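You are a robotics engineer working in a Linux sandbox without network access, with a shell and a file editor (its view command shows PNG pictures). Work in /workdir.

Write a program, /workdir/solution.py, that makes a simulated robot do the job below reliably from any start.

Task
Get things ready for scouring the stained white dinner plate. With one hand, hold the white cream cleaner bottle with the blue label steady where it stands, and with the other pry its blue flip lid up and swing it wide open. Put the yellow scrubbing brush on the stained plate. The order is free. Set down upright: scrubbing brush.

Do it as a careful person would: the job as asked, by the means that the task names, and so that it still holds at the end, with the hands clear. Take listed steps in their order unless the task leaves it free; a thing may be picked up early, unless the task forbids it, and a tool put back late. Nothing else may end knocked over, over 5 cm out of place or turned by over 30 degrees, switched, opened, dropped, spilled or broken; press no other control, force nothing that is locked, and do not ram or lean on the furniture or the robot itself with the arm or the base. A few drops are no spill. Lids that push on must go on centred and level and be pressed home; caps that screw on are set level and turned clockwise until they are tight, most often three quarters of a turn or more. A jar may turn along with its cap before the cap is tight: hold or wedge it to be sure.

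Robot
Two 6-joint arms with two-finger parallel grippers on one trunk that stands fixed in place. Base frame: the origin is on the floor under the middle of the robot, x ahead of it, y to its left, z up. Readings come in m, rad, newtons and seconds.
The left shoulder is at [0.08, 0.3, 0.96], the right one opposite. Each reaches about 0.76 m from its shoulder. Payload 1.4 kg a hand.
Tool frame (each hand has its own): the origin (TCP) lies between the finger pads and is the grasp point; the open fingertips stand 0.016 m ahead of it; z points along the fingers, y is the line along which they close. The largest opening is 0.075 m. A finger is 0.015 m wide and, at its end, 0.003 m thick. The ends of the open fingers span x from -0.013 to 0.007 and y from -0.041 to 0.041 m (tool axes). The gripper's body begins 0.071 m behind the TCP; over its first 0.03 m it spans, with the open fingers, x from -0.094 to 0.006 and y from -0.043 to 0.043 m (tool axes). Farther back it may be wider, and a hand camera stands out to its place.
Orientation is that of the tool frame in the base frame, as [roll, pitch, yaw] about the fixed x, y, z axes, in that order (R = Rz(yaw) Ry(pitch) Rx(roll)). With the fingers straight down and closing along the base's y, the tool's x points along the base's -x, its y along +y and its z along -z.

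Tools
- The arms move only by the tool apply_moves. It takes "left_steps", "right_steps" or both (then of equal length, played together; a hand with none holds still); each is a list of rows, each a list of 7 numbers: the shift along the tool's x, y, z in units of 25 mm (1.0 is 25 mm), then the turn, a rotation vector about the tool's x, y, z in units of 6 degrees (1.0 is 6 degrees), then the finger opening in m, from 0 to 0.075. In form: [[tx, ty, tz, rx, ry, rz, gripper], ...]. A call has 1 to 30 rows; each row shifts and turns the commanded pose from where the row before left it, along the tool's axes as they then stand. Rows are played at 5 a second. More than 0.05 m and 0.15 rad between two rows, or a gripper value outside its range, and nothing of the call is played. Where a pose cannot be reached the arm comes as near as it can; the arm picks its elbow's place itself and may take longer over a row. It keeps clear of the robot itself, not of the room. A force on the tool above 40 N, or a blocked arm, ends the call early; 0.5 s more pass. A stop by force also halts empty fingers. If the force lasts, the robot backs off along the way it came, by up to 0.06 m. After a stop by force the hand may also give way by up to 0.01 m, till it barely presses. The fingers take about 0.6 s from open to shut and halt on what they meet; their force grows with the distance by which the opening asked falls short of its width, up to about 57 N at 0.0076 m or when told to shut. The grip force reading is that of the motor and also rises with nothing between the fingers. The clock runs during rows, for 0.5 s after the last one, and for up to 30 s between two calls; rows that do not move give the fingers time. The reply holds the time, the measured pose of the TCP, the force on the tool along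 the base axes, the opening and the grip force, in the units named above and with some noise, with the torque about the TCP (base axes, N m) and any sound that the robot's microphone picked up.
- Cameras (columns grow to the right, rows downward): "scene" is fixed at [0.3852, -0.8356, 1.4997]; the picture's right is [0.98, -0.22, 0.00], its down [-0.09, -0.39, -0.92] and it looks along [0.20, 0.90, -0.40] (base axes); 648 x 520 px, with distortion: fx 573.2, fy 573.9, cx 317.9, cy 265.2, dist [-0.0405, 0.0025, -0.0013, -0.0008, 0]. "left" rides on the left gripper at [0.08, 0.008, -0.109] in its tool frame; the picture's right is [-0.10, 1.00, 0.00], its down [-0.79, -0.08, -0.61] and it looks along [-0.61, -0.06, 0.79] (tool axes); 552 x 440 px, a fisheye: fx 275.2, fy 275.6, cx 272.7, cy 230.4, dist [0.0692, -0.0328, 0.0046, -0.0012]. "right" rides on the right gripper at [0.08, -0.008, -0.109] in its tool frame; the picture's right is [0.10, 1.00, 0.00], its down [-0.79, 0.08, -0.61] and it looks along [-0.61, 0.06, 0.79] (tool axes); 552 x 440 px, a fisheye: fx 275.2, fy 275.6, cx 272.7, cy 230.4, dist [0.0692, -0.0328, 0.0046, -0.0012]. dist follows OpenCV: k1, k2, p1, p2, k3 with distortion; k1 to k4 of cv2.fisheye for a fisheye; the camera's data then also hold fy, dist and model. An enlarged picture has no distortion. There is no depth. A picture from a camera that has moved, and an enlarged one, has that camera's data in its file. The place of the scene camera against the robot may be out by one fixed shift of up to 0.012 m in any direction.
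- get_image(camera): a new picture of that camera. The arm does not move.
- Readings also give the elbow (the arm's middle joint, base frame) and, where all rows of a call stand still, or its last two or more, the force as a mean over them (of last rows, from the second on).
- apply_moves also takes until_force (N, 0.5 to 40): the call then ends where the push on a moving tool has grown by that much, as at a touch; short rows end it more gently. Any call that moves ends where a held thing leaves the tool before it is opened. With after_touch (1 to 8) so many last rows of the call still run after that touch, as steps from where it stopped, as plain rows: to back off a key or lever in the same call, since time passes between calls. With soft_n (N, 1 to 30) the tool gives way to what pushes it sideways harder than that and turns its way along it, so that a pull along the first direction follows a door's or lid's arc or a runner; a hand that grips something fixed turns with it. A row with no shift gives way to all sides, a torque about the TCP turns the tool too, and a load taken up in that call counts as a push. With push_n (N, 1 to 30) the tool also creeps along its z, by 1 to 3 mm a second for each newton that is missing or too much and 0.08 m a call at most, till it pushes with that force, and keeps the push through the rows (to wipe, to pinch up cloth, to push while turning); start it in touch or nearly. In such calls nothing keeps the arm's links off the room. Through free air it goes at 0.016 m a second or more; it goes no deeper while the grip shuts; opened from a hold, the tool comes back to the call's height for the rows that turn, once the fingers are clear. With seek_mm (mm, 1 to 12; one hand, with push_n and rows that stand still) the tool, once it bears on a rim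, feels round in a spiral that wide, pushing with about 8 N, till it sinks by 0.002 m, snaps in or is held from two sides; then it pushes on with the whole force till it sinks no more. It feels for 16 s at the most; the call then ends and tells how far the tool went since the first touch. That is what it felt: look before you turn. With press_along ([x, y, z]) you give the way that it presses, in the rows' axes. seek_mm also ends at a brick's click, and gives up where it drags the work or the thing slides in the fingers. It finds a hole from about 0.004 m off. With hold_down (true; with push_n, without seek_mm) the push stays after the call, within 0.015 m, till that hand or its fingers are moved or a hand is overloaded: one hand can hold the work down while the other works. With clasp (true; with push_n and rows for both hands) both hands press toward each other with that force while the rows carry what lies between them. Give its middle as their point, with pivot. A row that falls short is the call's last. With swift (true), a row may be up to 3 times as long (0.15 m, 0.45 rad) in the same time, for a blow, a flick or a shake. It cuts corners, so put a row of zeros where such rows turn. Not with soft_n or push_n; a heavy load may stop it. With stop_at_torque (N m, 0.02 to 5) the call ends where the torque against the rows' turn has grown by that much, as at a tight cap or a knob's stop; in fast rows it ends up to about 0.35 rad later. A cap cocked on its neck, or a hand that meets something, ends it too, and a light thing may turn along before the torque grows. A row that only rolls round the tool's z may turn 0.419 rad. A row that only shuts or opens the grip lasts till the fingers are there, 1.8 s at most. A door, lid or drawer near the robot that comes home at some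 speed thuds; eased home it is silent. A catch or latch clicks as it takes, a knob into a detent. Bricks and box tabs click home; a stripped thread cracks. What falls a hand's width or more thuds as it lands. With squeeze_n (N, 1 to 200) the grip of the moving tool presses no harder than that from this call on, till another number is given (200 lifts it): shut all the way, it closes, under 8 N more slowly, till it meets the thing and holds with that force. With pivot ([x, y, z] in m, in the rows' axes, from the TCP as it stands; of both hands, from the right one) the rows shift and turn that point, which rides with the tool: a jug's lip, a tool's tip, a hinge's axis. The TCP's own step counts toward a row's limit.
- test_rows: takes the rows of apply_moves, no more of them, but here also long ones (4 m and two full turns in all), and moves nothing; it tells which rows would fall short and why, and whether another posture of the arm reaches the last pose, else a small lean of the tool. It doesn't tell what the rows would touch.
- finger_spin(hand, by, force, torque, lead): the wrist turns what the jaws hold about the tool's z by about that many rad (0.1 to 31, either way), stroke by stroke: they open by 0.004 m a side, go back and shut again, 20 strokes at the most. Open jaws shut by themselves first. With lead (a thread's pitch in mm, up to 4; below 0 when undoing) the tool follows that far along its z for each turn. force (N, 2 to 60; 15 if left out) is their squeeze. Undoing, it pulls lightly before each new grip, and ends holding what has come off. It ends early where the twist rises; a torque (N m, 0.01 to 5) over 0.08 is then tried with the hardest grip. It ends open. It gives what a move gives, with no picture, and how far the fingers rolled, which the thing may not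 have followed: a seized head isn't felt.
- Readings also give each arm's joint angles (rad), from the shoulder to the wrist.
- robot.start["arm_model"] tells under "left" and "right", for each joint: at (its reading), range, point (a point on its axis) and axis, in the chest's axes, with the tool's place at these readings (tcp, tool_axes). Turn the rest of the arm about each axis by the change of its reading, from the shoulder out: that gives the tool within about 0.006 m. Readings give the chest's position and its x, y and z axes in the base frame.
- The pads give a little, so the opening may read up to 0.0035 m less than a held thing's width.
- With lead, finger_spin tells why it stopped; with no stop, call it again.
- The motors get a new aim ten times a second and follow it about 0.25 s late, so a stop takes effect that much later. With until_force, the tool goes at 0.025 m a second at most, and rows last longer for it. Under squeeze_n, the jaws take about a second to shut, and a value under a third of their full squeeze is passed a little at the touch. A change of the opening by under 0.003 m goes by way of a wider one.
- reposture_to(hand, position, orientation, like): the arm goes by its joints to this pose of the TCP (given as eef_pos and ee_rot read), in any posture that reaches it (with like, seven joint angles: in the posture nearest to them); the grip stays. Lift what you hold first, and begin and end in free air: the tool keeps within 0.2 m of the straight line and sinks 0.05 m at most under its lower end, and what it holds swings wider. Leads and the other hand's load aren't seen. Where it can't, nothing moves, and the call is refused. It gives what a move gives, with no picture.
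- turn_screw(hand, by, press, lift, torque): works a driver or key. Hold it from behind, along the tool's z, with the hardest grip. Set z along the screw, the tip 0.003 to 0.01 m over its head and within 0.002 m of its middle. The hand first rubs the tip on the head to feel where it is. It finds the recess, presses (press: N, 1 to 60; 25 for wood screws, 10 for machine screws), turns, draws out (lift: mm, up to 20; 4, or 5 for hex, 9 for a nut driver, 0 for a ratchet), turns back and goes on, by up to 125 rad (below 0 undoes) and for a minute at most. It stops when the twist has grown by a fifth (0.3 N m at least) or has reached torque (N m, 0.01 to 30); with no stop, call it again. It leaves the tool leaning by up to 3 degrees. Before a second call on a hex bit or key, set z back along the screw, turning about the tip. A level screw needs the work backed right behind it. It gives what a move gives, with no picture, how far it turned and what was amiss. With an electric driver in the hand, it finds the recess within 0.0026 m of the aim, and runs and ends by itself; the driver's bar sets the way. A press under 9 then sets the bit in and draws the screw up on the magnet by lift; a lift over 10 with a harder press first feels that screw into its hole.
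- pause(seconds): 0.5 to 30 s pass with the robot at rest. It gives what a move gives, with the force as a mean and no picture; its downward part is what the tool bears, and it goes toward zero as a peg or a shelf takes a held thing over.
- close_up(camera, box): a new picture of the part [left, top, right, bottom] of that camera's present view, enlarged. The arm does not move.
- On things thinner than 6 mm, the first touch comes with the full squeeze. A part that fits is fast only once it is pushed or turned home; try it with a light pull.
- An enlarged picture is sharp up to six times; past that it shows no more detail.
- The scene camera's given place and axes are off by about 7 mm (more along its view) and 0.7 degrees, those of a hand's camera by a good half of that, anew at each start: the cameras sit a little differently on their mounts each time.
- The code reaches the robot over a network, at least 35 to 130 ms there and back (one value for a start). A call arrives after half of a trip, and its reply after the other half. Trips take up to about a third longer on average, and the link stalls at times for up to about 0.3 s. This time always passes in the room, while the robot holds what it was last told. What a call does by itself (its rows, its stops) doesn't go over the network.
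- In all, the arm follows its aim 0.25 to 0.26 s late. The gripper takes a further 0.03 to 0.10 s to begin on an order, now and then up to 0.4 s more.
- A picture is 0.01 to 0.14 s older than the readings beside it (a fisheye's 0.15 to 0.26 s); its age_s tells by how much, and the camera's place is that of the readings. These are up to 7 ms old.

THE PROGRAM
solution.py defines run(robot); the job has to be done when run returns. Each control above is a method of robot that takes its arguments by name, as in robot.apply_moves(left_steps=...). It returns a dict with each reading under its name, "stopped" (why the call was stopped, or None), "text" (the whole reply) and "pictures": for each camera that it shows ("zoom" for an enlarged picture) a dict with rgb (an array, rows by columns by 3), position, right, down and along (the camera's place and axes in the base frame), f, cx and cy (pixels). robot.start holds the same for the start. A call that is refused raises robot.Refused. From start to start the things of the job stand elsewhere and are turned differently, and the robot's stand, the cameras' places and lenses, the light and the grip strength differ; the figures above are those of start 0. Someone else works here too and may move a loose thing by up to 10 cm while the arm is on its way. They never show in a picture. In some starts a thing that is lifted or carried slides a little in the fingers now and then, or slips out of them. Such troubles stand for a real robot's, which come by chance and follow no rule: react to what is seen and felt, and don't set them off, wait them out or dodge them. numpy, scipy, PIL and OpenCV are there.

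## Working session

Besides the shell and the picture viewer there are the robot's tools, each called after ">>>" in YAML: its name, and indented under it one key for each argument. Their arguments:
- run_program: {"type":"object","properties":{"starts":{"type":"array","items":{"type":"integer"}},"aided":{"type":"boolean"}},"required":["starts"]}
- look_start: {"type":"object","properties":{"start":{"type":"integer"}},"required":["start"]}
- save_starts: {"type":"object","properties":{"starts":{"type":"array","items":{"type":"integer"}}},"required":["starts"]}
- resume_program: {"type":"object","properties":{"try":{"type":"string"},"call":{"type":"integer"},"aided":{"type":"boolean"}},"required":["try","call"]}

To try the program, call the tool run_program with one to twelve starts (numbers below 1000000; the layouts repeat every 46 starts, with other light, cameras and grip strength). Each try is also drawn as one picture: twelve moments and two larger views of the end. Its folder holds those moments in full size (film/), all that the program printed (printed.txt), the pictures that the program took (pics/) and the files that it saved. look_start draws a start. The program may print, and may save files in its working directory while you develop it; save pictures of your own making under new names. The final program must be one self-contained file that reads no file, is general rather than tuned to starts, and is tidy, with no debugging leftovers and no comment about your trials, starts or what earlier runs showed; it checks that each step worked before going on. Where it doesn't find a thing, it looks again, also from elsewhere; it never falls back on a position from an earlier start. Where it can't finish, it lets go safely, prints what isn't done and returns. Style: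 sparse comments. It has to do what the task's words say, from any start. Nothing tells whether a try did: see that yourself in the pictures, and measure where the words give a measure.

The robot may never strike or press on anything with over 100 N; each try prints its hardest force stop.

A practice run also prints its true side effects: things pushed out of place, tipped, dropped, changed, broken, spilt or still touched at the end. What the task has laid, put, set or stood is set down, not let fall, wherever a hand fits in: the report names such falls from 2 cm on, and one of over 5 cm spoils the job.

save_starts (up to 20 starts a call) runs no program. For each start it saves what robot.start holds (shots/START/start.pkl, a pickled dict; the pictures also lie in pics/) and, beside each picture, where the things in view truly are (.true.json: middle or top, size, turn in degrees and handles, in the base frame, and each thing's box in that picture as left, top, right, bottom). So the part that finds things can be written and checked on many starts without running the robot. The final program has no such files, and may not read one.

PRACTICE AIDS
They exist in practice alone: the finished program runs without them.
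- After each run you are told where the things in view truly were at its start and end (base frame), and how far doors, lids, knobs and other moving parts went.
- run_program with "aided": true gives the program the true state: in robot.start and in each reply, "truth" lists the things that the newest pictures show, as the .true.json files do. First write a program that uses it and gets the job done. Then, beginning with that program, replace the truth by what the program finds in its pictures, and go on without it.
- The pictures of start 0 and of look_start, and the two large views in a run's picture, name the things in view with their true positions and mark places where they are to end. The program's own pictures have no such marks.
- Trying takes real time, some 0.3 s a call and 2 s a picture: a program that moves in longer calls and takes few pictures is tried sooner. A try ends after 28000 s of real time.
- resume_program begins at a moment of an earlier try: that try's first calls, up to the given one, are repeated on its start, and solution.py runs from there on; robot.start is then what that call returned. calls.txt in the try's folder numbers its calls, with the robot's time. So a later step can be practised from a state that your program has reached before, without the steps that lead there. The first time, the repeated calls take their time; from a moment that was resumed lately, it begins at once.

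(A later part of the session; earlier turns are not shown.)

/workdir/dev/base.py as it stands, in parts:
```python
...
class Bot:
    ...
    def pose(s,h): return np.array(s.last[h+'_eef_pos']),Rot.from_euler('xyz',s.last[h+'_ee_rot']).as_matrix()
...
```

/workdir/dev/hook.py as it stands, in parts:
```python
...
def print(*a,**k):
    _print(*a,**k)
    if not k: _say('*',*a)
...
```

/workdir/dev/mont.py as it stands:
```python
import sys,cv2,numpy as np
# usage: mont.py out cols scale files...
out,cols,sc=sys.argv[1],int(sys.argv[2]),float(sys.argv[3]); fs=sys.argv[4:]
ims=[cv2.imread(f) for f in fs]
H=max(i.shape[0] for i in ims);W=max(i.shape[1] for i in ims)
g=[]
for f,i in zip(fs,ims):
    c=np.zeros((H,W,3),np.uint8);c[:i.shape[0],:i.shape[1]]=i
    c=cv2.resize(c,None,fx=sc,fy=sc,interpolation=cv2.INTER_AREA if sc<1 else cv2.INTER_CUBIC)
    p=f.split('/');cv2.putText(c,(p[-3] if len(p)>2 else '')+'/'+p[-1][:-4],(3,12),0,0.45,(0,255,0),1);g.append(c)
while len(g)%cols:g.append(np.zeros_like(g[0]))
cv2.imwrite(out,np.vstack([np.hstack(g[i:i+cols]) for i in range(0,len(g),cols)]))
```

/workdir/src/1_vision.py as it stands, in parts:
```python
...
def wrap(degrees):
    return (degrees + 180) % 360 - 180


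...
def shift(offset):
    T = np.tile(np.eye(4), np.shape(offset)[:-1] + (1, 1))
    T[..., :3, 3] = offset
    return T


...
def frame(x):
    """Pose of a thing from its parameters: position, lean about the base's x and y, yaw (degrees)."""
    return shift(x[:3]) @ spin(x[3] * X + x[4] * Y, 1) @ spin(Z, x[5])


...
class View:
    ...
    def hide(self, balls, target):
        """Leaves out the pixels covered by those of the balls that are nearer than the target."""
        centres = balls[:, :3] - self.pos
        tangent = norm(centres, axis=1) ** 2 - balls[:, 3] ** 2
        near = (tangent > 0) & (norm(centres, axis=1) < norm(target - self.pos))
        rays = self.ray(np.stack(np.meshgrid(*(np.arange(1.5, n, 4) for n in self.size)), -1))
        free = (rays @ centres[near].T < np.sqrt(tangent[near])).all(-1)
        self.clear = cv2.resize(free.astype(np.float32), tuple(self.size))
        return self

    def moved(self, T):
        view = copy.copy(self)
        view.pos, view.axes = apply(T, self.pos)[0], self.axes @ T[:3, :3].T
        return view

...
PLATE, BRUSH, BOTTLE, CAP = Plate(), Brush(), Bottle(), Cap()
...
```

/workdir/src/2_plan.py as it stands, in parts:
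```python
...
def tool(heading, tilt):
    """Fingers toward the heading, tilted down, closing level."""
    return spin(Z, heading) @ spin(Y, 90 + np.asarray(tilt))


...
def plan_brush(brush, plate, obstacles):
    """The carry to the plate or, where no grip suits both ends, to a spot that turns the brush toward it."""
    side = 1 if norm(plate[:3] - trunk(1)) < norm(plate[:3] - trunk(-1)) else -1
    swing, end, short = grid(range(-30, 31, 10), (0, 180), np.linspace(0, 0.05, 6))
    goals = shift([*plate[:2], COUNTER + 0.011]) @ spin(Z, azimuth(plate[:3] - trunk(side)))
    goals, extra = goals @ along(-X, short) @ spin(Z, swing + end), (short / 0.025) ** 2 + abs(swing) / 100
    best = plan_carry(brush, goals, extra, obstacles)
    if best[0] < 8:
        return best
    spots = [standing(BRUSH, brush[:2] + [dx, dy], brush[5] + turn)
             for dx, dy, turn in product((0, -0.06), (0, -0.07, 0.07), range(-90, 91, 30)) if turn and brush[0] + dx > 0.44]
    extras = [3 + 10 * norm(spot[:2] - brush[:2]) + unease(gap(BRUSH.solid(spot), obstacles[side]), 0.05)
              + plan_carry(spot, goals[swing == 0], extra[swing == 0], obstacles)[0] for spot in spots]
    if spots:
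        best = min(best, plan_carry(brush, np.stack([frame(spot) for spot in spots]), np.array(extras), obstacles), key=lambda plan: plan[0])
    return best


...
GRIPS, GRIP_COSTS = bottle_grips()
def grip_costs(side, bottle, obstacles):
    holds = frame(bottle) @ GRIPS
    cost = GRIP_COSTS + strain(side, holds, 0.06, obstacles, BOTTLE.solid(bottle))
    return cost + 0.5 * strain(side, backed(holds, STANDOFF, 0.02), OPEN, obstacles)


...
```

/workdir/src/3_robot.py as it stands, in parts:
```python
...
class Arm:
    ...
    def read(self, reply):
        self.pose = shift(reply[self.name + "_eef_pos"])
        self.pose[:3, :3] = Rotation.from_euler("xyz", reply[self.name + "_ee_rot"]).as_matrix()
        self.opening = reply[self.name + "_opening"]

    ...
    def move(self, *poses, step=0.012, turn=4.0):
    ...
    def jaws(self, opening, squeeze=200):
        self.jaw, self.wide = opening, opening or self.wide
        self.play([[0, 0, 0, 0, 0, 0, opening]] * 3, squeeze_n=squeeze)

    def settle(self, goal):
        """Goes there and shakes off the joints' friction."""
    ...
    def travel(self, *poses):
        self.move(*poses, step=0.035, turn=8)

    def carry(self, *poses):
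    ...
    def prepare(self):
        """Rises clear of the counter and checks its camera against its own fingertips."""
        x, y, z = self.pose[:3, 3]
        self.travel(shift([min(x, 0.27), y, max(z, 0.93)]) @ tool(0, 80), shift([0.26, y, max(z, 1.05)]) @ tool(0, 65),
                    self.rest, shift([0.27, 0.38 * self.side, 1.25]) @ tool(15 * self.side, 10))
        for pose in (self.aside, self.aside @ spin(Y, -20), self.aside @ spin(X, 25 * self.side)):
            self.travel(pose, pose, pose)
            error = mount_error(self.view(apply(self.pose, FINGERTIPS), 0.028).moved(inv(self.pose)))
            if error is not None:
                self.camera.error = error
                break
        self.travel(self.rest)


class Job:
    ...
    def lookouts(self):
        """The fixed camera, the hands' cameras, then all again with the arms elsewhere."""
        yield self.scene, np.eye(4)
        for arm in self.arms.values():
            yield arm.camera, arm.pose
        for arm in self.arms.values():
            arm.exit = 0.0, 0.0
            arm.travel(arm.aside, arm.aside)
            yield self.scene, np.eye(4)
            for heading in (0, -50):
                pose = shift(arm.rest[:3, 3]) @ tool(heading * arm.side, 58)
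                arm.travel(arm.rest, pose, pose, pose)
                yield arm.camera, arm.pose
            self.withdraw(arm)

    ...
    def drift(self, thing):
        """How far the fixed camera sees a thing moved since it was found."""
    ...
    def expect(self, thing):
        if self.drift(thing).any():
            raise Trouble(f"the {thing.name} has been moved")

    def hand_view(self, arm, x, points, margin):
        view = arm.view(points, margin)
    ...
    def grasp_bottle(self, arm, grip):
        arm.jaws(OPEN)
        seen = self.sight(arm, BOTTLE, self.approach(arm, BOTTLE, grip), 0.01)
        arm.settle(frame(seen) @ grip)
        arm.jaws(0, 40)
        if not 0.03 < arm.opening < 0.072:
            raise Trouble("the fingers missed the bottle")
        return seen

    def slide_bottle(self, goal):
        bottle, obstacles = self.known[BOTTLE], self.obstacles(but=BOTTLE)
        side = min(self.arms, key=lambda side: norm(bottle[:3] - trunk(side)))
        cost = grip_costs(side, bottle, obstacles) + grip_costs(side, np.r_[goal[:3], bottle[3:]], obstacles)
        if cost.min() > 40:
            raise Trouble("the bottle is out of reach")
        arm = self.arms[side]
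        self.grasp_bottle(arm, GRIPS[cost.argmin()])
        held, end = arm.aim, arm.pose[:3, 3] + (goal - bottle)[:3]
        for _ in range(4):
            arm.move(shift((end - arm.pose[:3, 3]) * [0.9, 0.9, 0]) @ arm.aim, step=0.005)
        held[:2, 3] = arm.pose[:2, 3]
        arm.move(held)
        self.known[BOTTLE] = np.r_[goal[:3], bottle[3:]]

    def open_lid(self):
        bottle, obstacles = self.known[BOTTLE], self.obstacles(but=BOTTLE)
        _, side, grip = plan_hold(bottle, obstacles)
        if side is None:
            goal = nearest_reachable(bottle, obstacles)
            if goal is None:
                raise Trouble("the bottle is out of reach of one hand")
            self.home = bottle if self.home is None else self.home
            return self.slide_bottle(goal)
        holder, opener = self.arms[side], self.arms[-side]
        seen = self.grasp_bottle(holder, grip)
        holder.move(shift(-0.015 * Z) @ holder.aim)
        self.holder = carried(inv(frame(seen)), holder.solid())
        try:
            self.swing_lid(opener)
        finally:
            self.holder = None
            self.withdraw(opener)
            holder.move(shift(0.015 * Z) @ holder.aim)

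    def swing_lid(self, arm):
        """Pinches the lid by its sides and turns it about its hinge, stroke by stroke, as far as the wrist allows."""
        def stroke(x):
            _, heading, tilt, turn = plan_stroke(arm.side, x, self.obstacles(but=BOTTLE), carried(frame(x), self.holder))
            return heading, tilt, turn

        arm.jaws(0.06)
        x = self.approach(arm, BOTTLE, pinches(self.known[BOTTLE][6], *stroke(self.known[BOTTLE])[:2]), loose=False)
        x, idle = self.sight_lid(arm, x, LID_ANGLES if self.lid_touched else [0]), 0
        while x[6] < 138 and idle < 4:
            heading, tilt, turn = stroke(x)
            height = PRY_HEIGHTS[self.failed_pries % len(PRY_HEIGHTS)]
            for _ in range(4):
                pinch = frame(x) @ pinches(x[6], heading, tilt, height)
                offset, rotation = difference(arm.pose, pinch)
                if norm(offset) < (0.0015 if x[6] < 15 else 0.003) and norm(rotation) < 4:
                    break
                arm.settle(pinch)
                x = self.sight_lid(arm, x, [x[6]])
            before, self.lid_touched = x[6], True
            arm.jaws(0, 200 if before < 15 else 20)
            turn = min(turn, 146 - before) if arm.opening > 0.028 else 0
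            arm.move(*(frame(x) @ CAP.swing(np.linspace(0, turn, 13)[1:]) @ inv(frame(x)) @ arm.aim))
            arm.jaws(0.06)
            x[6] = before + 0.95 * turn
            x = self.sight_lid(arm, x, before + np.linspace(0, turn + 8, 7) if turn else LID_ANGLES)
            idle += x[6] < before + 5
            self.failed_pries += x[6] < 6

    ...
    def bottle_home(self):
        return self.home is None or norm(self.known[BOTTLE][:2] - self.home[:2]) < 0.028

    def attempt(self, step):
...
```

>>> run_program:
  starts: [27,33,8,29,1,4]
  aided: true

```text
start 27: the program ran to its end; ended at 627 s after 434 calls; force stops 0; side effects: cream cleaner was pushed out of place; picture: runs/033_start27/film.png
truly, at the start (base frame, m): cream cleaner middle [0.632, 0.268, 1.003], turned -62.0 degrees; cream cleaner flip lid middle [0.632, 0.268, 1.11], turned to -0.0 degrees (shut 0.0, open 150.0); scrubbing brush middle [0.573, -0.041, 0.942], turned -93.0 degrees; dinner plate middle [0.803, -0.082, 0.912], turned 86.0 degrees; dishwasher power button middle [0.445, 0.23, 0.771], slid to -0.0 (shut 0.0, open 0.002); dishwasher program dial middle [0.436, 0.17, 0.777], turned to 0.0 degrees (shut 0.0, open 240.0); dishwasher start button middle [0.445, -0.11, 0.771], slid to -0.0 (shut 0.0, open 0.002); middle cupboard drawer middle [0.656, -0.436, 0.771], slid to 0.0 (shut 0.0, open 0.473)
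truly, at the end (base frame, m): cream cleaner middle [0.63, 0.259, 1.003], turned -13.0 degrees; cream cleaner flip lid middle [0.638, 0.294, 1.12], turned to 127.7 degrees (shut 0.0, open 150.0); scrubbing brush middle [0.756, -0.095, 0.957], turned -166.0 degrees; dinner plate middle [0.803, -0.082, 0.912], turned 86.0 degrees; dishwasher program dial middle [0.436, 0.17, 0.777], turned to 0.0 degrees (shut 0.0, open 240.0)
truly, parts that move: cream cleaner flip lid turns from 0 (shut) to 150 (open) degrees: -0 at the start, -0 to 128.7 on the way, 127.7 at the end; dishwasher power button slides from 0 (shut) to 2 (open) mm: -0 at the start, -0 to -0 on the way, -0 at the end; dishwasher program dial turns from 0 (shut) to 240 (open) degrees: 0 at the start, 0 to 0 on the way, 0 at the end; dishwasher start button slides from 0 (shut) to 2 (open) mm: -0 at the start, -0 to -0 on the way, -0 at the end; middle cupboard drawer slides from 0 (shut) to 473 (open) mm: 0 at the start, 0 to 0 on the way, 0 at the end; pull nozzle slides from 0 (shut) to 4 (open) mm: -0 at the start, -0 to -0 on the way, -0 at the end
the left hand was stopped: stopped in row 4 (right hand): the held thing left the tool; the commanded pose is now the measured one

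start 33: the program ran to its end; ended at 359 s after 241 calls; force stops 0; side effects: none; picture: runs/033_start33/film.png
truly, at the start (base frame, m): cream cleaner middle [0.526, 0.284, 1.003], turned -25.0 degrees; cream cleaner flip lid middle [0.526, 0.284, 1.11], turned to -0.0 degrees (shut 0.0, open 150.0); scrubbing brush middle [0.506, -0.146, 0.942], turned 130.0 degrees; dinner plate middle [0.752, -0.087, 0.912], turned 87.0 degrees; dishwasher power button middle [0.395, 0.28, 0.771], slid to -0.0 (shut 0.0, open 0.002); dishwasher program dial middle [0.386, 0.22, 0.777], turned to 0.0 degrees (shut 0.0, open 240.0); dishwasher start button middle [0.395, -0.06, 0.771], slid to -0.0 (shut 0.0, open 0.002); middle cupboard drawer middle [0.606, -0.386, 0.771], slid to 0.0 (shut 0.0, open 0.473); teaspoon middle [0.65, -0.55, 0.907], turned -90.0 degrees
truly, at the end (base frame, m): cream cleaner middle [0.514, 0.274, 1.003], turned -24.0 degrees; cream cleaner flip lid middle [0.53, 0.308, 1.118], turned to 136.3 degrees (shut 0.0, open 150.0); scrubbing brush middle [0.73, -0.102, 0.955], turned -169.0 degrees; dinner plate middle [0.752, -0.087, 0.912], turned 87.0 degrees; dishwasher program dial middle [0.386, 0.22, 0.777], turned to 0.0 degrees (shut 0.0, open 240.0)
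truly, parts that move: cream cleaner flip lid turns from 0 (shut) to 150 (open) degrees: -0 at the start, -0 to 136.3 on the way, 136.3 at the end; dishwasher power button slides from 0 (shut) to 2 (open) mm: -0 at the start, -0 to -0 on the way, -0 at the end; dishwasher program dial turns from 0 (shut) to 240 (open) degrees: 0 at the start, 0 to 0 on the way, 0 at the end; dishwasher start button slides from 0 (shut) to 2 (open) mm: -0 at the start, -0 to -0 on the way, -0 at the end; middle cupboard drawer slides from 0 (shut) to 473 (open) mm: 0 at the start, 0 to 0 on the way, 0 at the end

start 8: the program ran to its end; ended at 448 s after 298 calls; force stops 0; side effects: none; picture: runs/033_start8/film.png
truly, at the start (base frame, m): cream cleaner middle [0.564, 0.148, 1.003], turned -55.0 degrees; cream cleaner flip lid middle [0.564, 0.148, 1.11], turned to -0.0 degrees (shut 0.0, open 150.0); scrubbing brush middle [0.387, -0.137, 0.942], turned -96.0 degrees; dinner plate middle [0.669, -0.16, 0.912], turned 86.0 degrees; dishwasher power button middle [0.345, 0.28, 0.771], slid to -0.0 (shut 0.0, open 0.002); dishwasher program dial middle [0.336, 0.22, 0.777], turned to 0.0 degrees (shut 0.0, open 240.0); teaspoon middle [0.6, -0.55, 0.907], turned -90.0 degrees; middle cupboard drawer middle [0.556, -0.386, 0.771], slid to 0.0 (shut 0.0, open 0.473); dishwasher start button middle [0.345, -0.06, 0.771], slid to -0.0 (shut 0.0, open 0.002)
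truly, at the end (base frame, m): cream cleaner middle [0.565, 0.146, 1.003], turned -56.0 degrees; cream cleaner flip lid middle [0.598, 0.168, 1.114], turned to 147.2 degrees (shut 0.0, open 150.0); scrubbing brush middle [0.667, -0.165, 0.948], turned -168.0 degrees; dinner plate middle [0.669, -0.16, 0.912], turned 86.0 degrees; dishwasher program dial middle [0.336, 0.22, 0.777], turned to 0.0 degrees (shut 0.0, open 240.0)
truly, parts that move: cream cleaner flip lid turns from 0 (shut) to 150 (open) degrees: -0 at the start, -0 to 147.2 on the way, 147.2 at the end; dishwasher power button slides from 0 (shut) to 2 (open) mm: -0 at the start, -0 to -0 on the way, -0 at the end; dishwasher program dial turns from 0 (shut) to 240 (open) degrees: 0 at the start, 0 to 0 on the way, 0 at the end; middle cupboard drawer slides from 0 (shut) to 473 (open) mm: 0 at the start, 0 to 0 on the way, 0 at the end; dishwasher start button slides from 0 (shut) to 2 (open) mm: -0 at the start, -0 to -0 on the way, -0 at the end

start 29: the program ran to its end; ended at 330 s after 239 calls; force stops 0; side effects: none; picture: runs/033_start29/film.png
truly, at the start (base frame, m): cream cleaner middle [0.519, 0.079, 1.003], turned -21.0 degrees; cream cleaner flip lid middle [0.519, 0.079, 1.11], turned to -0.0 degrees (shut 0.0, open 150.0); scrubbing brush middle [0.384, -0.188, 0.942], turned 170.0 degrees; dinner plate middle [0.659, -0.288, 0.912], turned -98.0 degrees; dishwasher power button middle [0.345, 0.18, 0.771], slid to -0.0 (shut 0.0, open 0.002); dishwasher program dial middle [0.336, 0.12, 0.777], turned to 0.0 degrees (shut 0.0, open 240.0); middle cupboard drawer middle [0.556, -0.486, 0.771], slid to 0.0 (shut 0.0, open 0.473); dishwasher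 start button middle [0.345, -0.16, 0.771], slid to -0.0 (shut 0.0, open 0.002); teaspoon middle [0.6, -0.65, 0.907], turned -90.0 degrees
truly, at the end (base frame, m): cream cleaner middle [0.523, 0.08, 1.003], turned -20.0 degrees; cream cleaner flip lid middle [0.536, 0.116, 1.116], turned to 142.7 degrees (shut 0.0, open 150.0); scrubbing brush middle [0.662, -0.283, 0.948], turned -180.0 degrees; dinner plate middle [0.661, -0.288, 0.912], turned -98.0 degrees; dishwasher power button middle [0.345, 0.18, 0.771], slid to -0.0 (shut 0.0, open 0.002); dishwasher program dial middle [0.336, 0.12, 0.777], turned to 0.0 degrees (shut 0.0, open 240.0); dishwasher start button middle [0.345, -0.16, 0.771], slid to -0.0 (shut 0.0, open 0.002)
truly, parts that move: cream cleaner flip lid turns from 0 (shut) to 150 (open) degrees: -0 at the start, -0 to 142.7 on the way, 142.7 at the end; dishwasher power button slides from 0 (shut) to 2 (open) mm: -0 at the start, -0 to -0 on the way, -0 at the end; dishwasher program dial turns from 0 (shut) to 240 (open) degrees: 0 at the start, 0 to 0 on the way, 0 at the end; middle cupboard drawer slides from 0 (shut) to 473 (open) mm: 0 at the start, 0 to 0 on the way, 0 at the end; dishwasher start button slides from 0 (shut) to 2 (open) mm: -0 at the start, -0 to -0 on the way, -0 at the end

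start 1: the program ran to its end; ended at 280 s after 198 calls; force stops 0; side effects: none; picture: runs/033_start1/film.png
truly, at the start (base frame, m): cream cleaner middle [0.497, 0.098, 1.003], turned 26.0 degrees; cream cleaner flip lid middle [0.497, 0.098, 1.11], turned to -0.0 degrees (shut 0.0, open 150.0); scrubbing brush middle [0.562, -0.091, 0.942], turned 33.0 degrees; dinner plate middle [0.82, -0.229, 0.912], turned -90.0 degrees; dishwasher start button middle [0.445, -0.26, 0.771], slid to -0.0 (shut 0.0, open 0.002); dishwasher power button middle [0.445, 0.08, 0.771], slid to -0.0 (shut 0.0, open 0.002); dishwasher program dial middle [0.436, 0.02, 0.777], turned to 0.0 degrees (shut 0.0, open 240.0)
truly, at the end (base frame, m): cream cleaner middle [0.496, 0.101, 1.003], turned 27.0 degrees; cream cleaner flip lid middle [0.478, 0.136, 1.115], turned to 145.0 degrees (shut 0.0, open 150.0); scrubbing brush middle [0.819, -0.23, 0.948], turned 3.0 degrees; dinner plate middle [0.82, -0.229, 0.912], turned -90.0 degrees; dishwasher start button middle [0.445, -0.26, 0.771], slid to -0.0 (shut 0.0, open 0.002)
truly, parts that move: cream cleaner flip lid turns from 0 (shut) to 150 (open) degrees: -0 at the start, -0 to 145 on the way, 145 at the end; dishwasher start button slides from 0 (shut) to 2 (open) mm: -0 at the start, -0 to -0 on the way, -0 at the end; dishwasher power button slides from 0 (shut) to 2 (open) mm: -0 at the start, -0 to -0 on the way, -0 at the end; dishwasher program dial turns from 0 (shut) to 240 (open) degrees: 0 at the start, 0 to 0 on the way, 0 at the end
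the brush has been moved

start 4: the program ran to its end; ended at 405 s after 282 calls; force stops 0; side effects: none; picture: runs/033_start4/film.png
truly, at the start (base frame, m): cream cleaner middle [0.602, 0.1, 1.003], turned 18.0 degrees; cream cleaner flip lid middle [0.602, 0.1, 1.11], turned to -0.0 degrees (shut 0.0, open 150.0); scrubbing brush middle [0.507, -0.074, 0.942], turned 43.0 degrees; dinner plate middle [0.77, -0.271, 0.912], turned -90.0 degrees; dishwasher start button middle [0.395, -0.31, 0.771], slid to -0.0 (shut 0.0, open 0.002); dishwasher power button middle [0.395, 0.03, 0.771], slid to -0.0 (shut 0.0, open 0.002); dishwasher program dial middle [0.386, -0.03, 0.777], turned to 0.0 degrees (shut 0.0, open 240.0); dishwasher tablet middle [0.629, 0.603, 0.903], turned -126.0 degrees; washing-up liquid bottle middle [0.754, 0.444, 0.966], turned -135.0 degrees; striped dishcloth middle [0.714, 0.534, 0.922], its own corners [[0.71, 0.453, 0.913], [0.708, 0.455, 0.91], [0.713, 0.452, 0.924], [0.712, 0.452, 0.918]], 27% lying open; checked tea towel middle [0.749, 0.504, 0.903], its own corners [[0.77, 0.353, 0.899], [0.769, 0.355, 0.896], [0.771, 0.35, 0.926], [0.771, 0.348, 0.921]], 27% lying open; bottle cap middle [0.756, 0.444, 1.019], turned -135.0 degrees; pull nozzle middle [0.756, 0.444, 1.037], slid to -0.0 (shut 0.0, open 0.004); dishwasher tablet middle [0.655, 0.654, 0.904], turned -126.0 degrees; scouring sponge middle [0.792, 0.5, 0.922]; sink plug middle [0.792, 0.5, 0.948], turned -133.0 degrees
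truly, at the end (base frame, m): cream cleaner middle [0.6, 0.108, 1.003], turned 19.0 degrees; cream cleaner flip lid middle [0.587, 0.146, 1.114], turned to 150.0 degrees (shut 0.0, open 150.0); scrubbing brush middle [0.767, -0.272, 0.948], turned 1.0 degrees; dinner plate middle [0.77, -0.271, 0.912], turned -90.0 degrees; dishwasher start button middle [0.395, -0.31, 0.771], slid to -0.0 (shut 0.0, open 0.002)
truly, parts that move: cream cleaner flip lid turns from 0 (shut) to 150 (open) degrees: -0 at the start, -0 to 150 on the way, 150 at the end; dishwasher start button slides from 0 (shut) to 2 (open) mm: -0 at the start, -0 to -0 on the way, -0 at the end; dishwasher power button slides from 0 (shut) to 2 (open) mm: -0 at the start, -0 to -0 on the way, -0 at the end; dishwasher program dial turns from 0 (shut) to 240 (open) degrees: 0 at the start, 0 to 0 on the way, 0 at the end; pull nozzle slides from 0 (shut) to 4 (open) mm: -0 at the start, -0 to -0 on the way, -0 at the end
the left hand does not see the bottle where it was
```

```bash
cd /workdir && python dev/sum.py 033 && grep -h carry runs/033*/dbg.txt
```

```text
1(1) |brush 3.2 -1 h0 t20 r0 * the brush has been moved |brush 3.2 -1 h0 t20 r0 J25 |hold 1.4 -1 h0 t4 r0 z-89 J45 0/0 J39 26/22 24/22 23/22 J39 41/58 51/58 53/58 J39 95/93 92/93 91/93 J40 132/127 129/127 128/128 J40 149/145 S147/145
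4(4) |brush 1.1 -1 h0 t25 r0 J26 |hold 4.0 -1 h0 t12 r0 z-107 J45 21Boq0.21 * the left hand does not see the bottle where it was |hold 3.9 -1 h0 t12 r0 z-107 J45 0/0 J39 22/21 J40 46/45 44/45 J39 67/65 64/56 56/56 55/56 J40 96/92 93/90 88/90 87/90 J40 119/122^3.0 119/123^3.0 120/124^3.0 J40 148/145^3.0 S149/150
8(8) |brush 0.3 -1 h180 t37 r0 J26 |hold 5.4 1 h0 t12 r0 z-107 J45 0/0 J39 22/24 21/24 J40 42/48 45/48 J40 55/60 57/60 58/60 J40 74/71 71/71 J40 85/82 83/82 82/82 J40 92/92 91/92 89/92 J40 102/103 101/103 J40 111/114 110/114 109/114 J40 122/126 123/126 124/126 J40 133/138 J40 143/147 S147/147
27(27) |brush 5.5 -1 h176 t20 r-12 J26 |hold 30.0 |hold 30.0 |hold 30.0 |hold 15.7 -1 h108 t-26 r0 z-34 J45 |hold 27.3 -1 h108 t-26 r0 z-34 J37 0/0 J39 23/23 22/23 21/23 J40 41/42 40/42 J40 60/65 61/65 J38 81/82 82/82 J35 96/96 97/96 J35 !c217   row 4 (right hand): SLIP;  [] S66/68 |hold 30.0 |hold 13.9 -1 h60 t-26 r0 z-34 J45 S66/68 |hold 14.2 -1 h60 t-26 r0 z-34 66Boq0.44 J39 67/68 J36 95/100 96/100 J35 119/118 J37 129/128 130/128 J37 130/127 131/127 J37 128/124 129/124 J35 129/125 J35 132/128 S134/128 J45 S134/128
29(29) |brush 0.0 -1 h180 t37 r0 J26 |hold 4.0 1 h0 t12 r0 z-107 J45 0/0 J39 21/23 19/23 J39 51/47 50/47 J39 71/70 70/70 J40 97/93 96/94 94/94 J40 108/106 105/106 J40 120/116 J40 125/128 124/129 125/129 J40 139/143 S143/143
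33(33) |brush 4.4 -1 h-169 t23 r24 J26 |hold 30.0 |hold 16.5 -1 h96 t-26 r0 z-34 J45 |hold 17.1 -1 h96 t-26 r0 z-34 J39 0/0 J39 18/18 17/17 18/17 J40 48/49 53/49 50/49 54/49 J34 81/83 80/83 J35 104/106 106/106 109/106 J35 123/122 122/122 125/122 J37 143/136 S139/136
  carry [-20, -2, 7, 0, 0, 1, 0, 0, -1, 0, 3]
  carry [-9, 0, 7, -5, -1, -4, -2, -3, -2, -7, 4]
  carry [-10, -1, 1, -1, 1, -3, 0, -1, 0, 0, 1]
  carry [-17, -1, 8, -2, 0, -2, -3, 0, -2, -4, 2]
  carry [-17, -2, 7, -2, 0, 0, 0, -1, 1, -1, 1]
  carry [-8, -2, 6, 1, -1, -1, 2, -1, -2, 0, -2]
```

```bash
cd /workdir && awk '/plan hold 27/{f=1} f' runs/033_start27/dbg.txt | grep -v settle | cut -c1-130 | sed -n 4,44p
```

```text
fit25 c122 Bottle q0.79 [623 246 1100|-2.4 2.5 299.7|0] true [608 246 1106|0.0 0.0 -60.0|-0] H 0.05
fit26 c129 Bottle q0.78 [621 247 1100|-2.2 1.9 299.3|0] true [608 246 1106|0.0 0.0 -60.0|-0] H 0.015
fit27 c134 Bottle q0.59 [622 247 1102|-1.9 1.7 299.3|0] true [608 246 1106|0.0 0.0 -60.0|-0] H 0.015
fit28 c139 Bottle q0.48 [623 248 1105|-1.5 1.5 299.3|0] true [608 246 1106|0.0 0.0 -60.0|-0] H 0.01
  c142 jaws right (0, 40) 0.0371 [-9.8  0.1  2.7] [-0.  -1.5 -0. ]
fit29 c147 Bottle q0.77 [614 245 1114|-0.2 4.4 300.8|0] true [608 246 1106|0.0 0.0 -61.0|-0] H 0.05
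fit30 c152 Bottle q0.81 [614 247 1113|-1.1 1.2 300.0|0] true [608 246 1106|0.0 0.0 -61.0|-0] H 0.015
fit31 c155 Bottle q0.87 [612 247 1113|-1.2 -0.6 298.9|0] true [608 246 1106|0.0 0.0 -61.0|-0] H 0.015
fit32 c158 Cap q0.86 [608 247 1111|0.1 -1.4 298.6|-0] true [608 246 1106|0.0 0.0 -61.0|-0] H 
fit33 c165 Cap q0.84 [607 247 1112|0.3 -1.6 299.2|-0] true [608 246 1106|0.0 0.0 -61.0|-0] H 
fit34 c170 Cap q0.86 [608 247 1112|-0.0 -2.2 299.0|-0] true [608 246 1106|0.0 0.0 -61.0|-0] H 
  c171 jaws left (0, 200) 0.0389 [ 0.3 -0.7  0.2] [ 0.1  0.  -0.1]
fit35 c174 Cap q0.80 [609 247 1111|-0.5 -2.5 299.7|23] true [608 246 1106|0.0 0.0 -61.0|23] H 
fit36 c179 Cap q0.78 [607 247 1112|-0.3 -3.3 299.4|22] true [608 246 1106|0.0 0.0 -61.0|23] H 
fit37 c182 Cap q0.81 [607 247 1112|-0.6 -4.0 297.8|21] true [608 246 1106|0.0 0.0 -61.0|23] H 
  c183 jaws left (0, 20) 0.04 [ 0.   0.4 -0. ] [-0.1  0.   0. ]
fit38 c186 Cap q0.81 [609 247 1111|-1.2 -2.7 299.9|41] true [607 246 1106|0.0 0.0 -61.0|42] H 
fit39 c189 Cap q0.78 [609 246 1113|-0.7 -3.3 299.4|40] true [608 246 1106|0.0 0.0 -61.0|42] H 
  c190 jaws left (0, 20) 0.0397 [ 0.  -1.3  0.1] [ 0.3 -0.1 -0.1]
fit40 c193 Cap q0.80 [610 248 1111|-1.5 -2.3 299.4|60] true [607 246 1106|0.0 0.0 -61.0|65] H 
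fit41 c196 Cap q0.82 [608 248 1113|-2.2 -2.2 298.2|61] true [607 246 1106|0.0 0.0 -61.0|65] H 
  c197 jaws left (0, 20) 0.0383 [ 0.   0.2 -0.1] [-0.1  0.   0. ]
fit42 c200 Cap q0.85 [610 248 1111|-1.8 -1.6 298.0|81] true [607 247 1106|0.0 0.0 -60.0|82] H 
fit43 c203 Cap q0.77 [607 246 1112|-1.3 -2.0 299.7|82] true [607 247 1106|0.0 0.0 -60.0|82] H 
fit44 c206 Cap q0.81 [607 248 1113|-0.2 -0.9 299.9|82] true [607 247 1106|0.0 0.0 -60.0|82] H 
  c207 jaws left (0, 20) 0.0354 [ 0.   1.2 -0.1] [-0.  0.  0.]
fit45 c210 Cap q0.86 [608 250 1111|-1.2 -1.3 302.5|96] true [607 248 1106|0.0 0.0 -57.0|96] H 
fit46 c215 Cap q0.79 [607 248 1112|0.8 -0.8 303.9|97] true [607 248 1106|0.0 0.0 -57.0|96] H 
  c216 jaws left (0, 20) 0.0348 [-0.1  0.3 -0.2] [ 0.1 -0.1 -0. ]
c217 apply_moves stopped in row 4 (right hand): the held thing left the tool; the commanded pose is now the measured one []
* the left hand was stopped: stopped in row 4 (right hand): the held thing left the tool; the commanded pose is now the measured o
fit47 c226 Plate q0.87 [797 -73 900|-0.5 0.2 0.6] true [803 -82 900|0.0 0.0 86.0] S 0.04
fit48 c228 Bottle q0.76 [610 261 1100|0.4 0.1 349.7|97] true [618 246 1106|0.0 0.0 -12.0|68] S 0.04
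fit49 c229 Cap q0.89 [608 244 1106|-0.2 0.1 349.1|66] true [618 246 1106|0.0 0.0 -12.0|68] S 
fit50 c231 Brush q0.96 [745 -87 912|-3.2 7.3 195.2] true [756 -95 905|7.0 0.0 -166.0] S 0.04
plan hold 30.0
plan hold 13.9 -1 h60 t-26 r0 z-34
fit51 c234 Bottle q0.79 [610 258 1101|0.8 0.0 349.0|66] true [618 246 1106|0.0 0.0 -12.0|68] S 0.11
fit52 c236 Bottle q0.79 [610 257 1101|0.8 0.0 349.0|66] true [618 246 1106|0.0 0.0 -12.0|68] S 0.11
fit53 c237 Bottle q0.77 [618 246 1116|-0.3 -1.1 349.9|66] true [618 246 1106|0.0 0.0 -12.0|68] H 0.05
fit54 c244 Bottle q0.80 [619 248 1116|-0.4 -0.6 350.3|66] true [618 246 1106|0.0 0.0 -12.0|68] H 0.015
```

View /workdir/runs/033_start27/film.png

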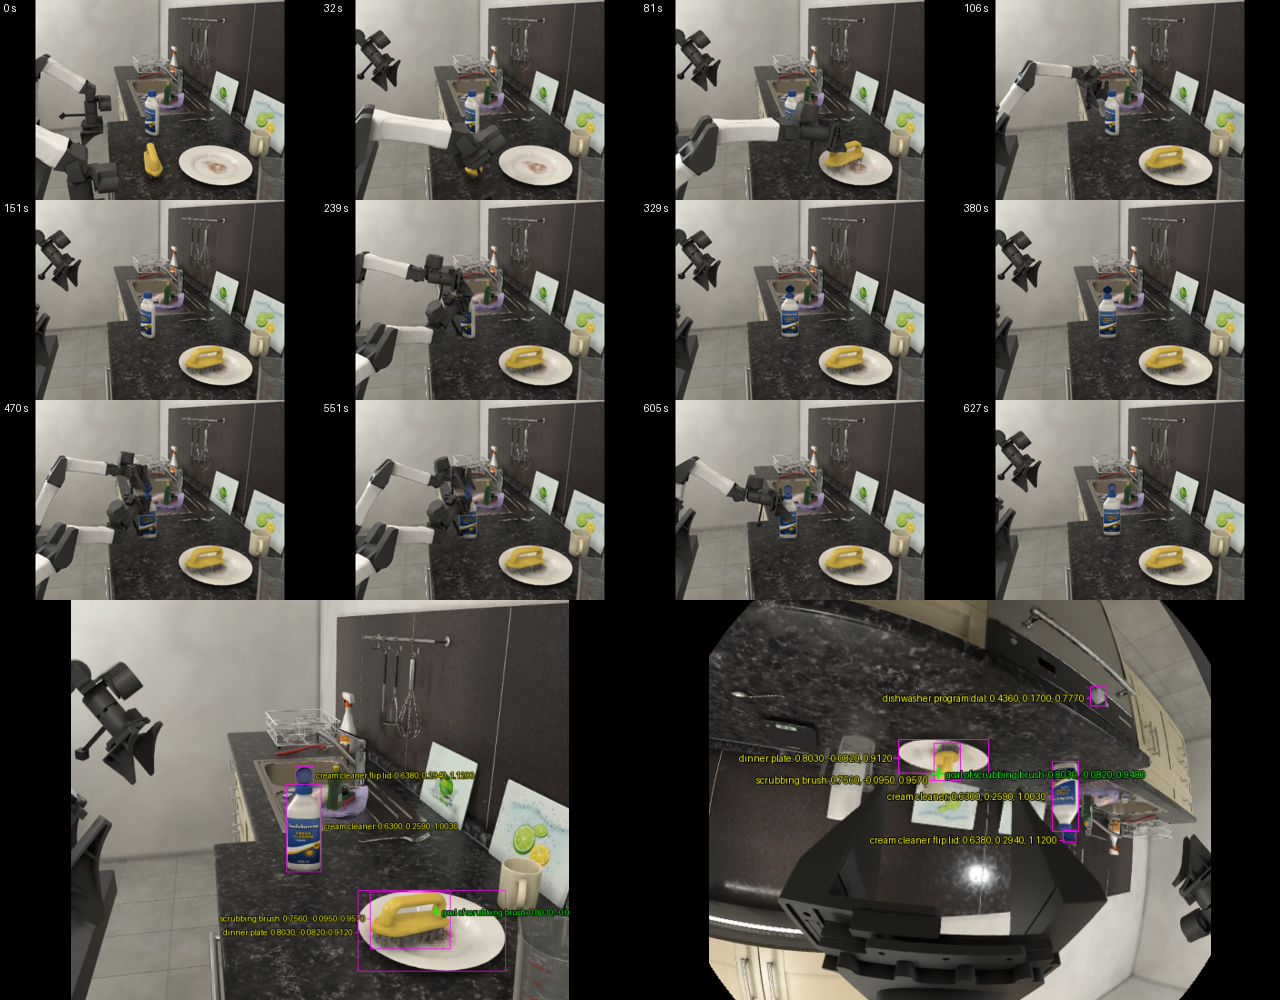

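```bash
cd /workdir && R=runs/033_start27; ls $R/film; python - <<'EOF'
import cv2,glob
R='/workdir/runs/033_start27'
f=sorted(glob.glob(R+'/film/05*'))[0]
im=cv2.imread(f);print(im.shape)
cv2.imwrite('/workdir/dev/a.png',cv2.resize(im[120:380,150:410],None,fx=2.2,fy=2.2,interpolation=cv2.INTER_CUBIC))
EOF
python dev/mont.py dev/m.png 3 0.8 dev/a.png $R/fit28.jpg $R/fit31.jpg $R/fit41.jpg $R/fit44.jpg $R/fit46.jpg
```

```text
00_0s.png
01_32s.png
02_81s.png
03_106s.png
04_151s.png
05_239s.png
06_329s.png
07_380s.png
08_470s.png
09_551s.png
10_605s.png
11_627s.png
(400, 640, 3)
```

View /workdir/dev/m.png

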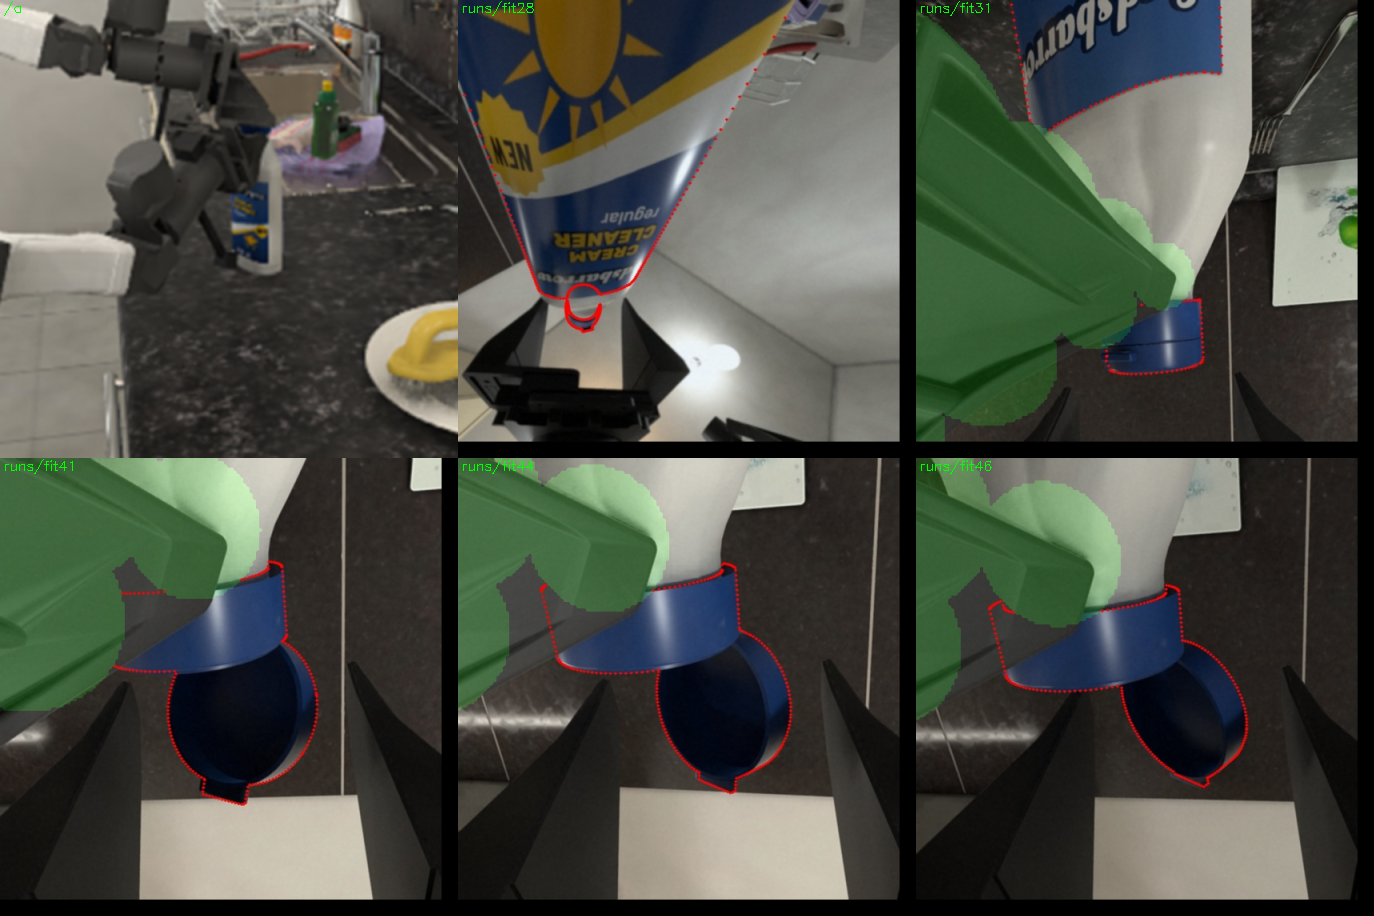

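```bash
cd /workdir && R=runs/033_start4; grep -E "fit(19|2[0-3]) |fit3[0-3] " $R/dbg.txt | cut -c1-130; python dev/mont.py dev/m.png 4 0.6 $R/fit20.jpg $R/fit21.jpg $R/fit31.jpg $R/fit32.jpg
```

```text
fit19 c92 Bottle q0.57 [591 108 1123|-1.4 -2.3 19.2|-0] true [602 100 1106|0.0 0.0 18.0|-0] H 0.01
fit20 c104 Bottle q0.94 [597 97 1049|1.5 11.8 15.1|-0] true [603 100 1106|0.0 0.0 17.0|-0] H 0.05
fit21 c107 Bottle q0.21 [613 97 1064|3.4 7.6 15.6|-0] true [603 100 1106|0.0 0.0 17.0|-0] H 0.015
fit22 c116 Plate q0.77 [778 -278 900|0.4 0.1 0.0] true [770 -271 900|0.0 0.0 -90.0] S 0.04
fit23 c118 Bottle q0.90 [606 89 1102|-0.1 0.0 15.1|-0] true [602 100 1106|0.0 0.0 17.0|-0] S 0.04
fit30 c143 Bottle q0.58 [591 108 1123|-1.4 -2.2 19.1|-0] true [602 100 1106|0.0 0.0 17.0|-0] H 0.01
fit31 c155 Bottle q0.94 [601 97 1059|1.5 9.9 15.6|-0] true [602 100 1106|0.0 0.0 17.0|-0] H 0.05
fit32 c158 Bottle q0.47 [609 105 1085|4.5 8.6 15.1|-0] true [602 100 1106|0.0 0.0 17.0|-0] H 0.015
fit33 c165 Bottle q0.75 [618 91 1088|3.0 6.7 15.7|-0] true [602 100 1106|0.0 0.0 17.0|-0] H 0.015
```

View /workdir/dev/m.png

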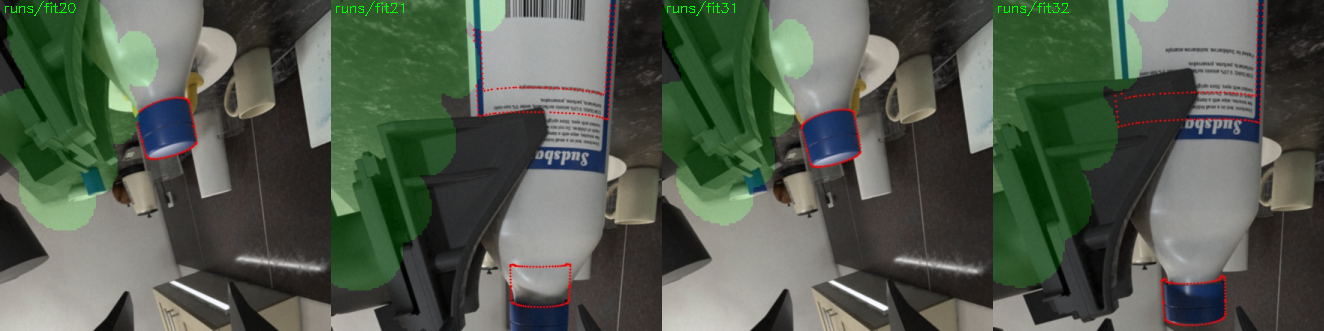

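```bash
cd /workdir && cat > dev/ed.py <<'EOF'
V,P,R='/workdir/src/1_vision.py','/workdir/src/2_plan.py','/workdir/src/3_robot.py'
def sub(path, old, new):
    s=open(path).read(); assert s.count(old)==1,(path,old,s.count(old)); open(path,'w').write(s.replace(old,new))
EOF
python - <<'EOF'
import sys;sys.path.insert(0,'dev')
from ed import *
sub(V,'''(norm(centres, axis=1) < norm(target - self.pos))''','''(norm(centres[:, :2], axis=1) < norm((target - self.pos)[:2]))''')
sub(R,'''        self.move(*poses, step=0.035, turn=8)
''','''        """Moves fast and comes to rest, since a picture is older than its readings."""
        self.move(*poses, poses[-1], poses[-1], step=0.035, turn=8)
''')
sub(R,'self.travel(pose, pose, pose)','self.travel(pose)')
sub(R,'arm.travel(arm.aside, arm.aside)','arm.travel(arm.aside)')
sub(R,'''                pose = shift(arm.rest[:3, 3]) @ tool(heading * arm.side, 58)
                arm.travel(arm.rest, pose, pose, pose)
''','''                arm.travel(arm.rest, shift(arm.rest[:3, 3]) @ tool(heading * arm.side, 58))
''')
sub(R,'200 if before < 15 else 20','200 if before < 15 else 12')
sub(P,'(short / 0.025) ** 2','(short / 0.02) ** 2')
sub(P,'if best[0] < 8:','if best[0] < 6:')
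sub(R,'''        arm.settle(frame(seen) @ grip)
        arm.jaws(0, 40)
''','''        arm.settle(frame(seen) @ grip)
        if self.home is None:
            self.home = self.known[BOTTLE].copy()
        arm.jaws(0, 40)
''')
sub(R,'''grip_costs(side, np.r_[goal[:3], bottle[3:]], obstacles)''','''grip_costs(side, goal, obstacles)''')
sub(R,'''        self.grasp_bottle(arm, GRIPS[cost.argmin()])
        held, end = arm.aim, arm.pose[:3, 3] + (goal - bottle)[:3]
        for _ in range(4):
            arm.move(shift((end - arm.pose[:3, 3]) * [0.9, 0.9, 0]) @ arm.aim, step=0.005)
        held[:2, 3] = arm.pose[:2, 3]
        arm.move(held)
        self.known[BOTTLE] = np.r_[goal[:3], bottle[3:]]
''','''        seen = self.grasp_bottle(arm, GRIPS[cost.argmin()])
        end = frame(seen + goal - bottle) @ inv(frame(seen)) @ arm.pose
        for _ in range(4):
            arm.move(shift((arm.aim - arm.pose)[:3, 3] * [0.9, 0.9, 0]) @ end, step=0.005, turn=2)
        arm.move(shift((arm.pose - end)[:3, 3] * [1, 1, 0]) @ end)
        self.known[BOTTLE] = np.r_[goal[:6], bottle[6]]
''')
sub(R,'''            self.home = bottle if self.home is None else self.home
''','')
sub(R,'''        return self.home is None or norm(self.known[BOTTLE][:2] - self.home[:2]) < 0.028
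''','''        moved = np.zeros(7) if self.home is None else self.known[BOTTLE] - self.home
        return norm(moved[:2]) < 0.028 and abs(wrap(moved[5])) < 18
''')
sub(R,'''        if self.drift(thing).any():
            raise''','''        if self.drift(thing).any():
            if thing is BOTTLE:
                self.home = None
            raise''')
EOF
bash dev/build.sh 0
```

```text
(no output)
```

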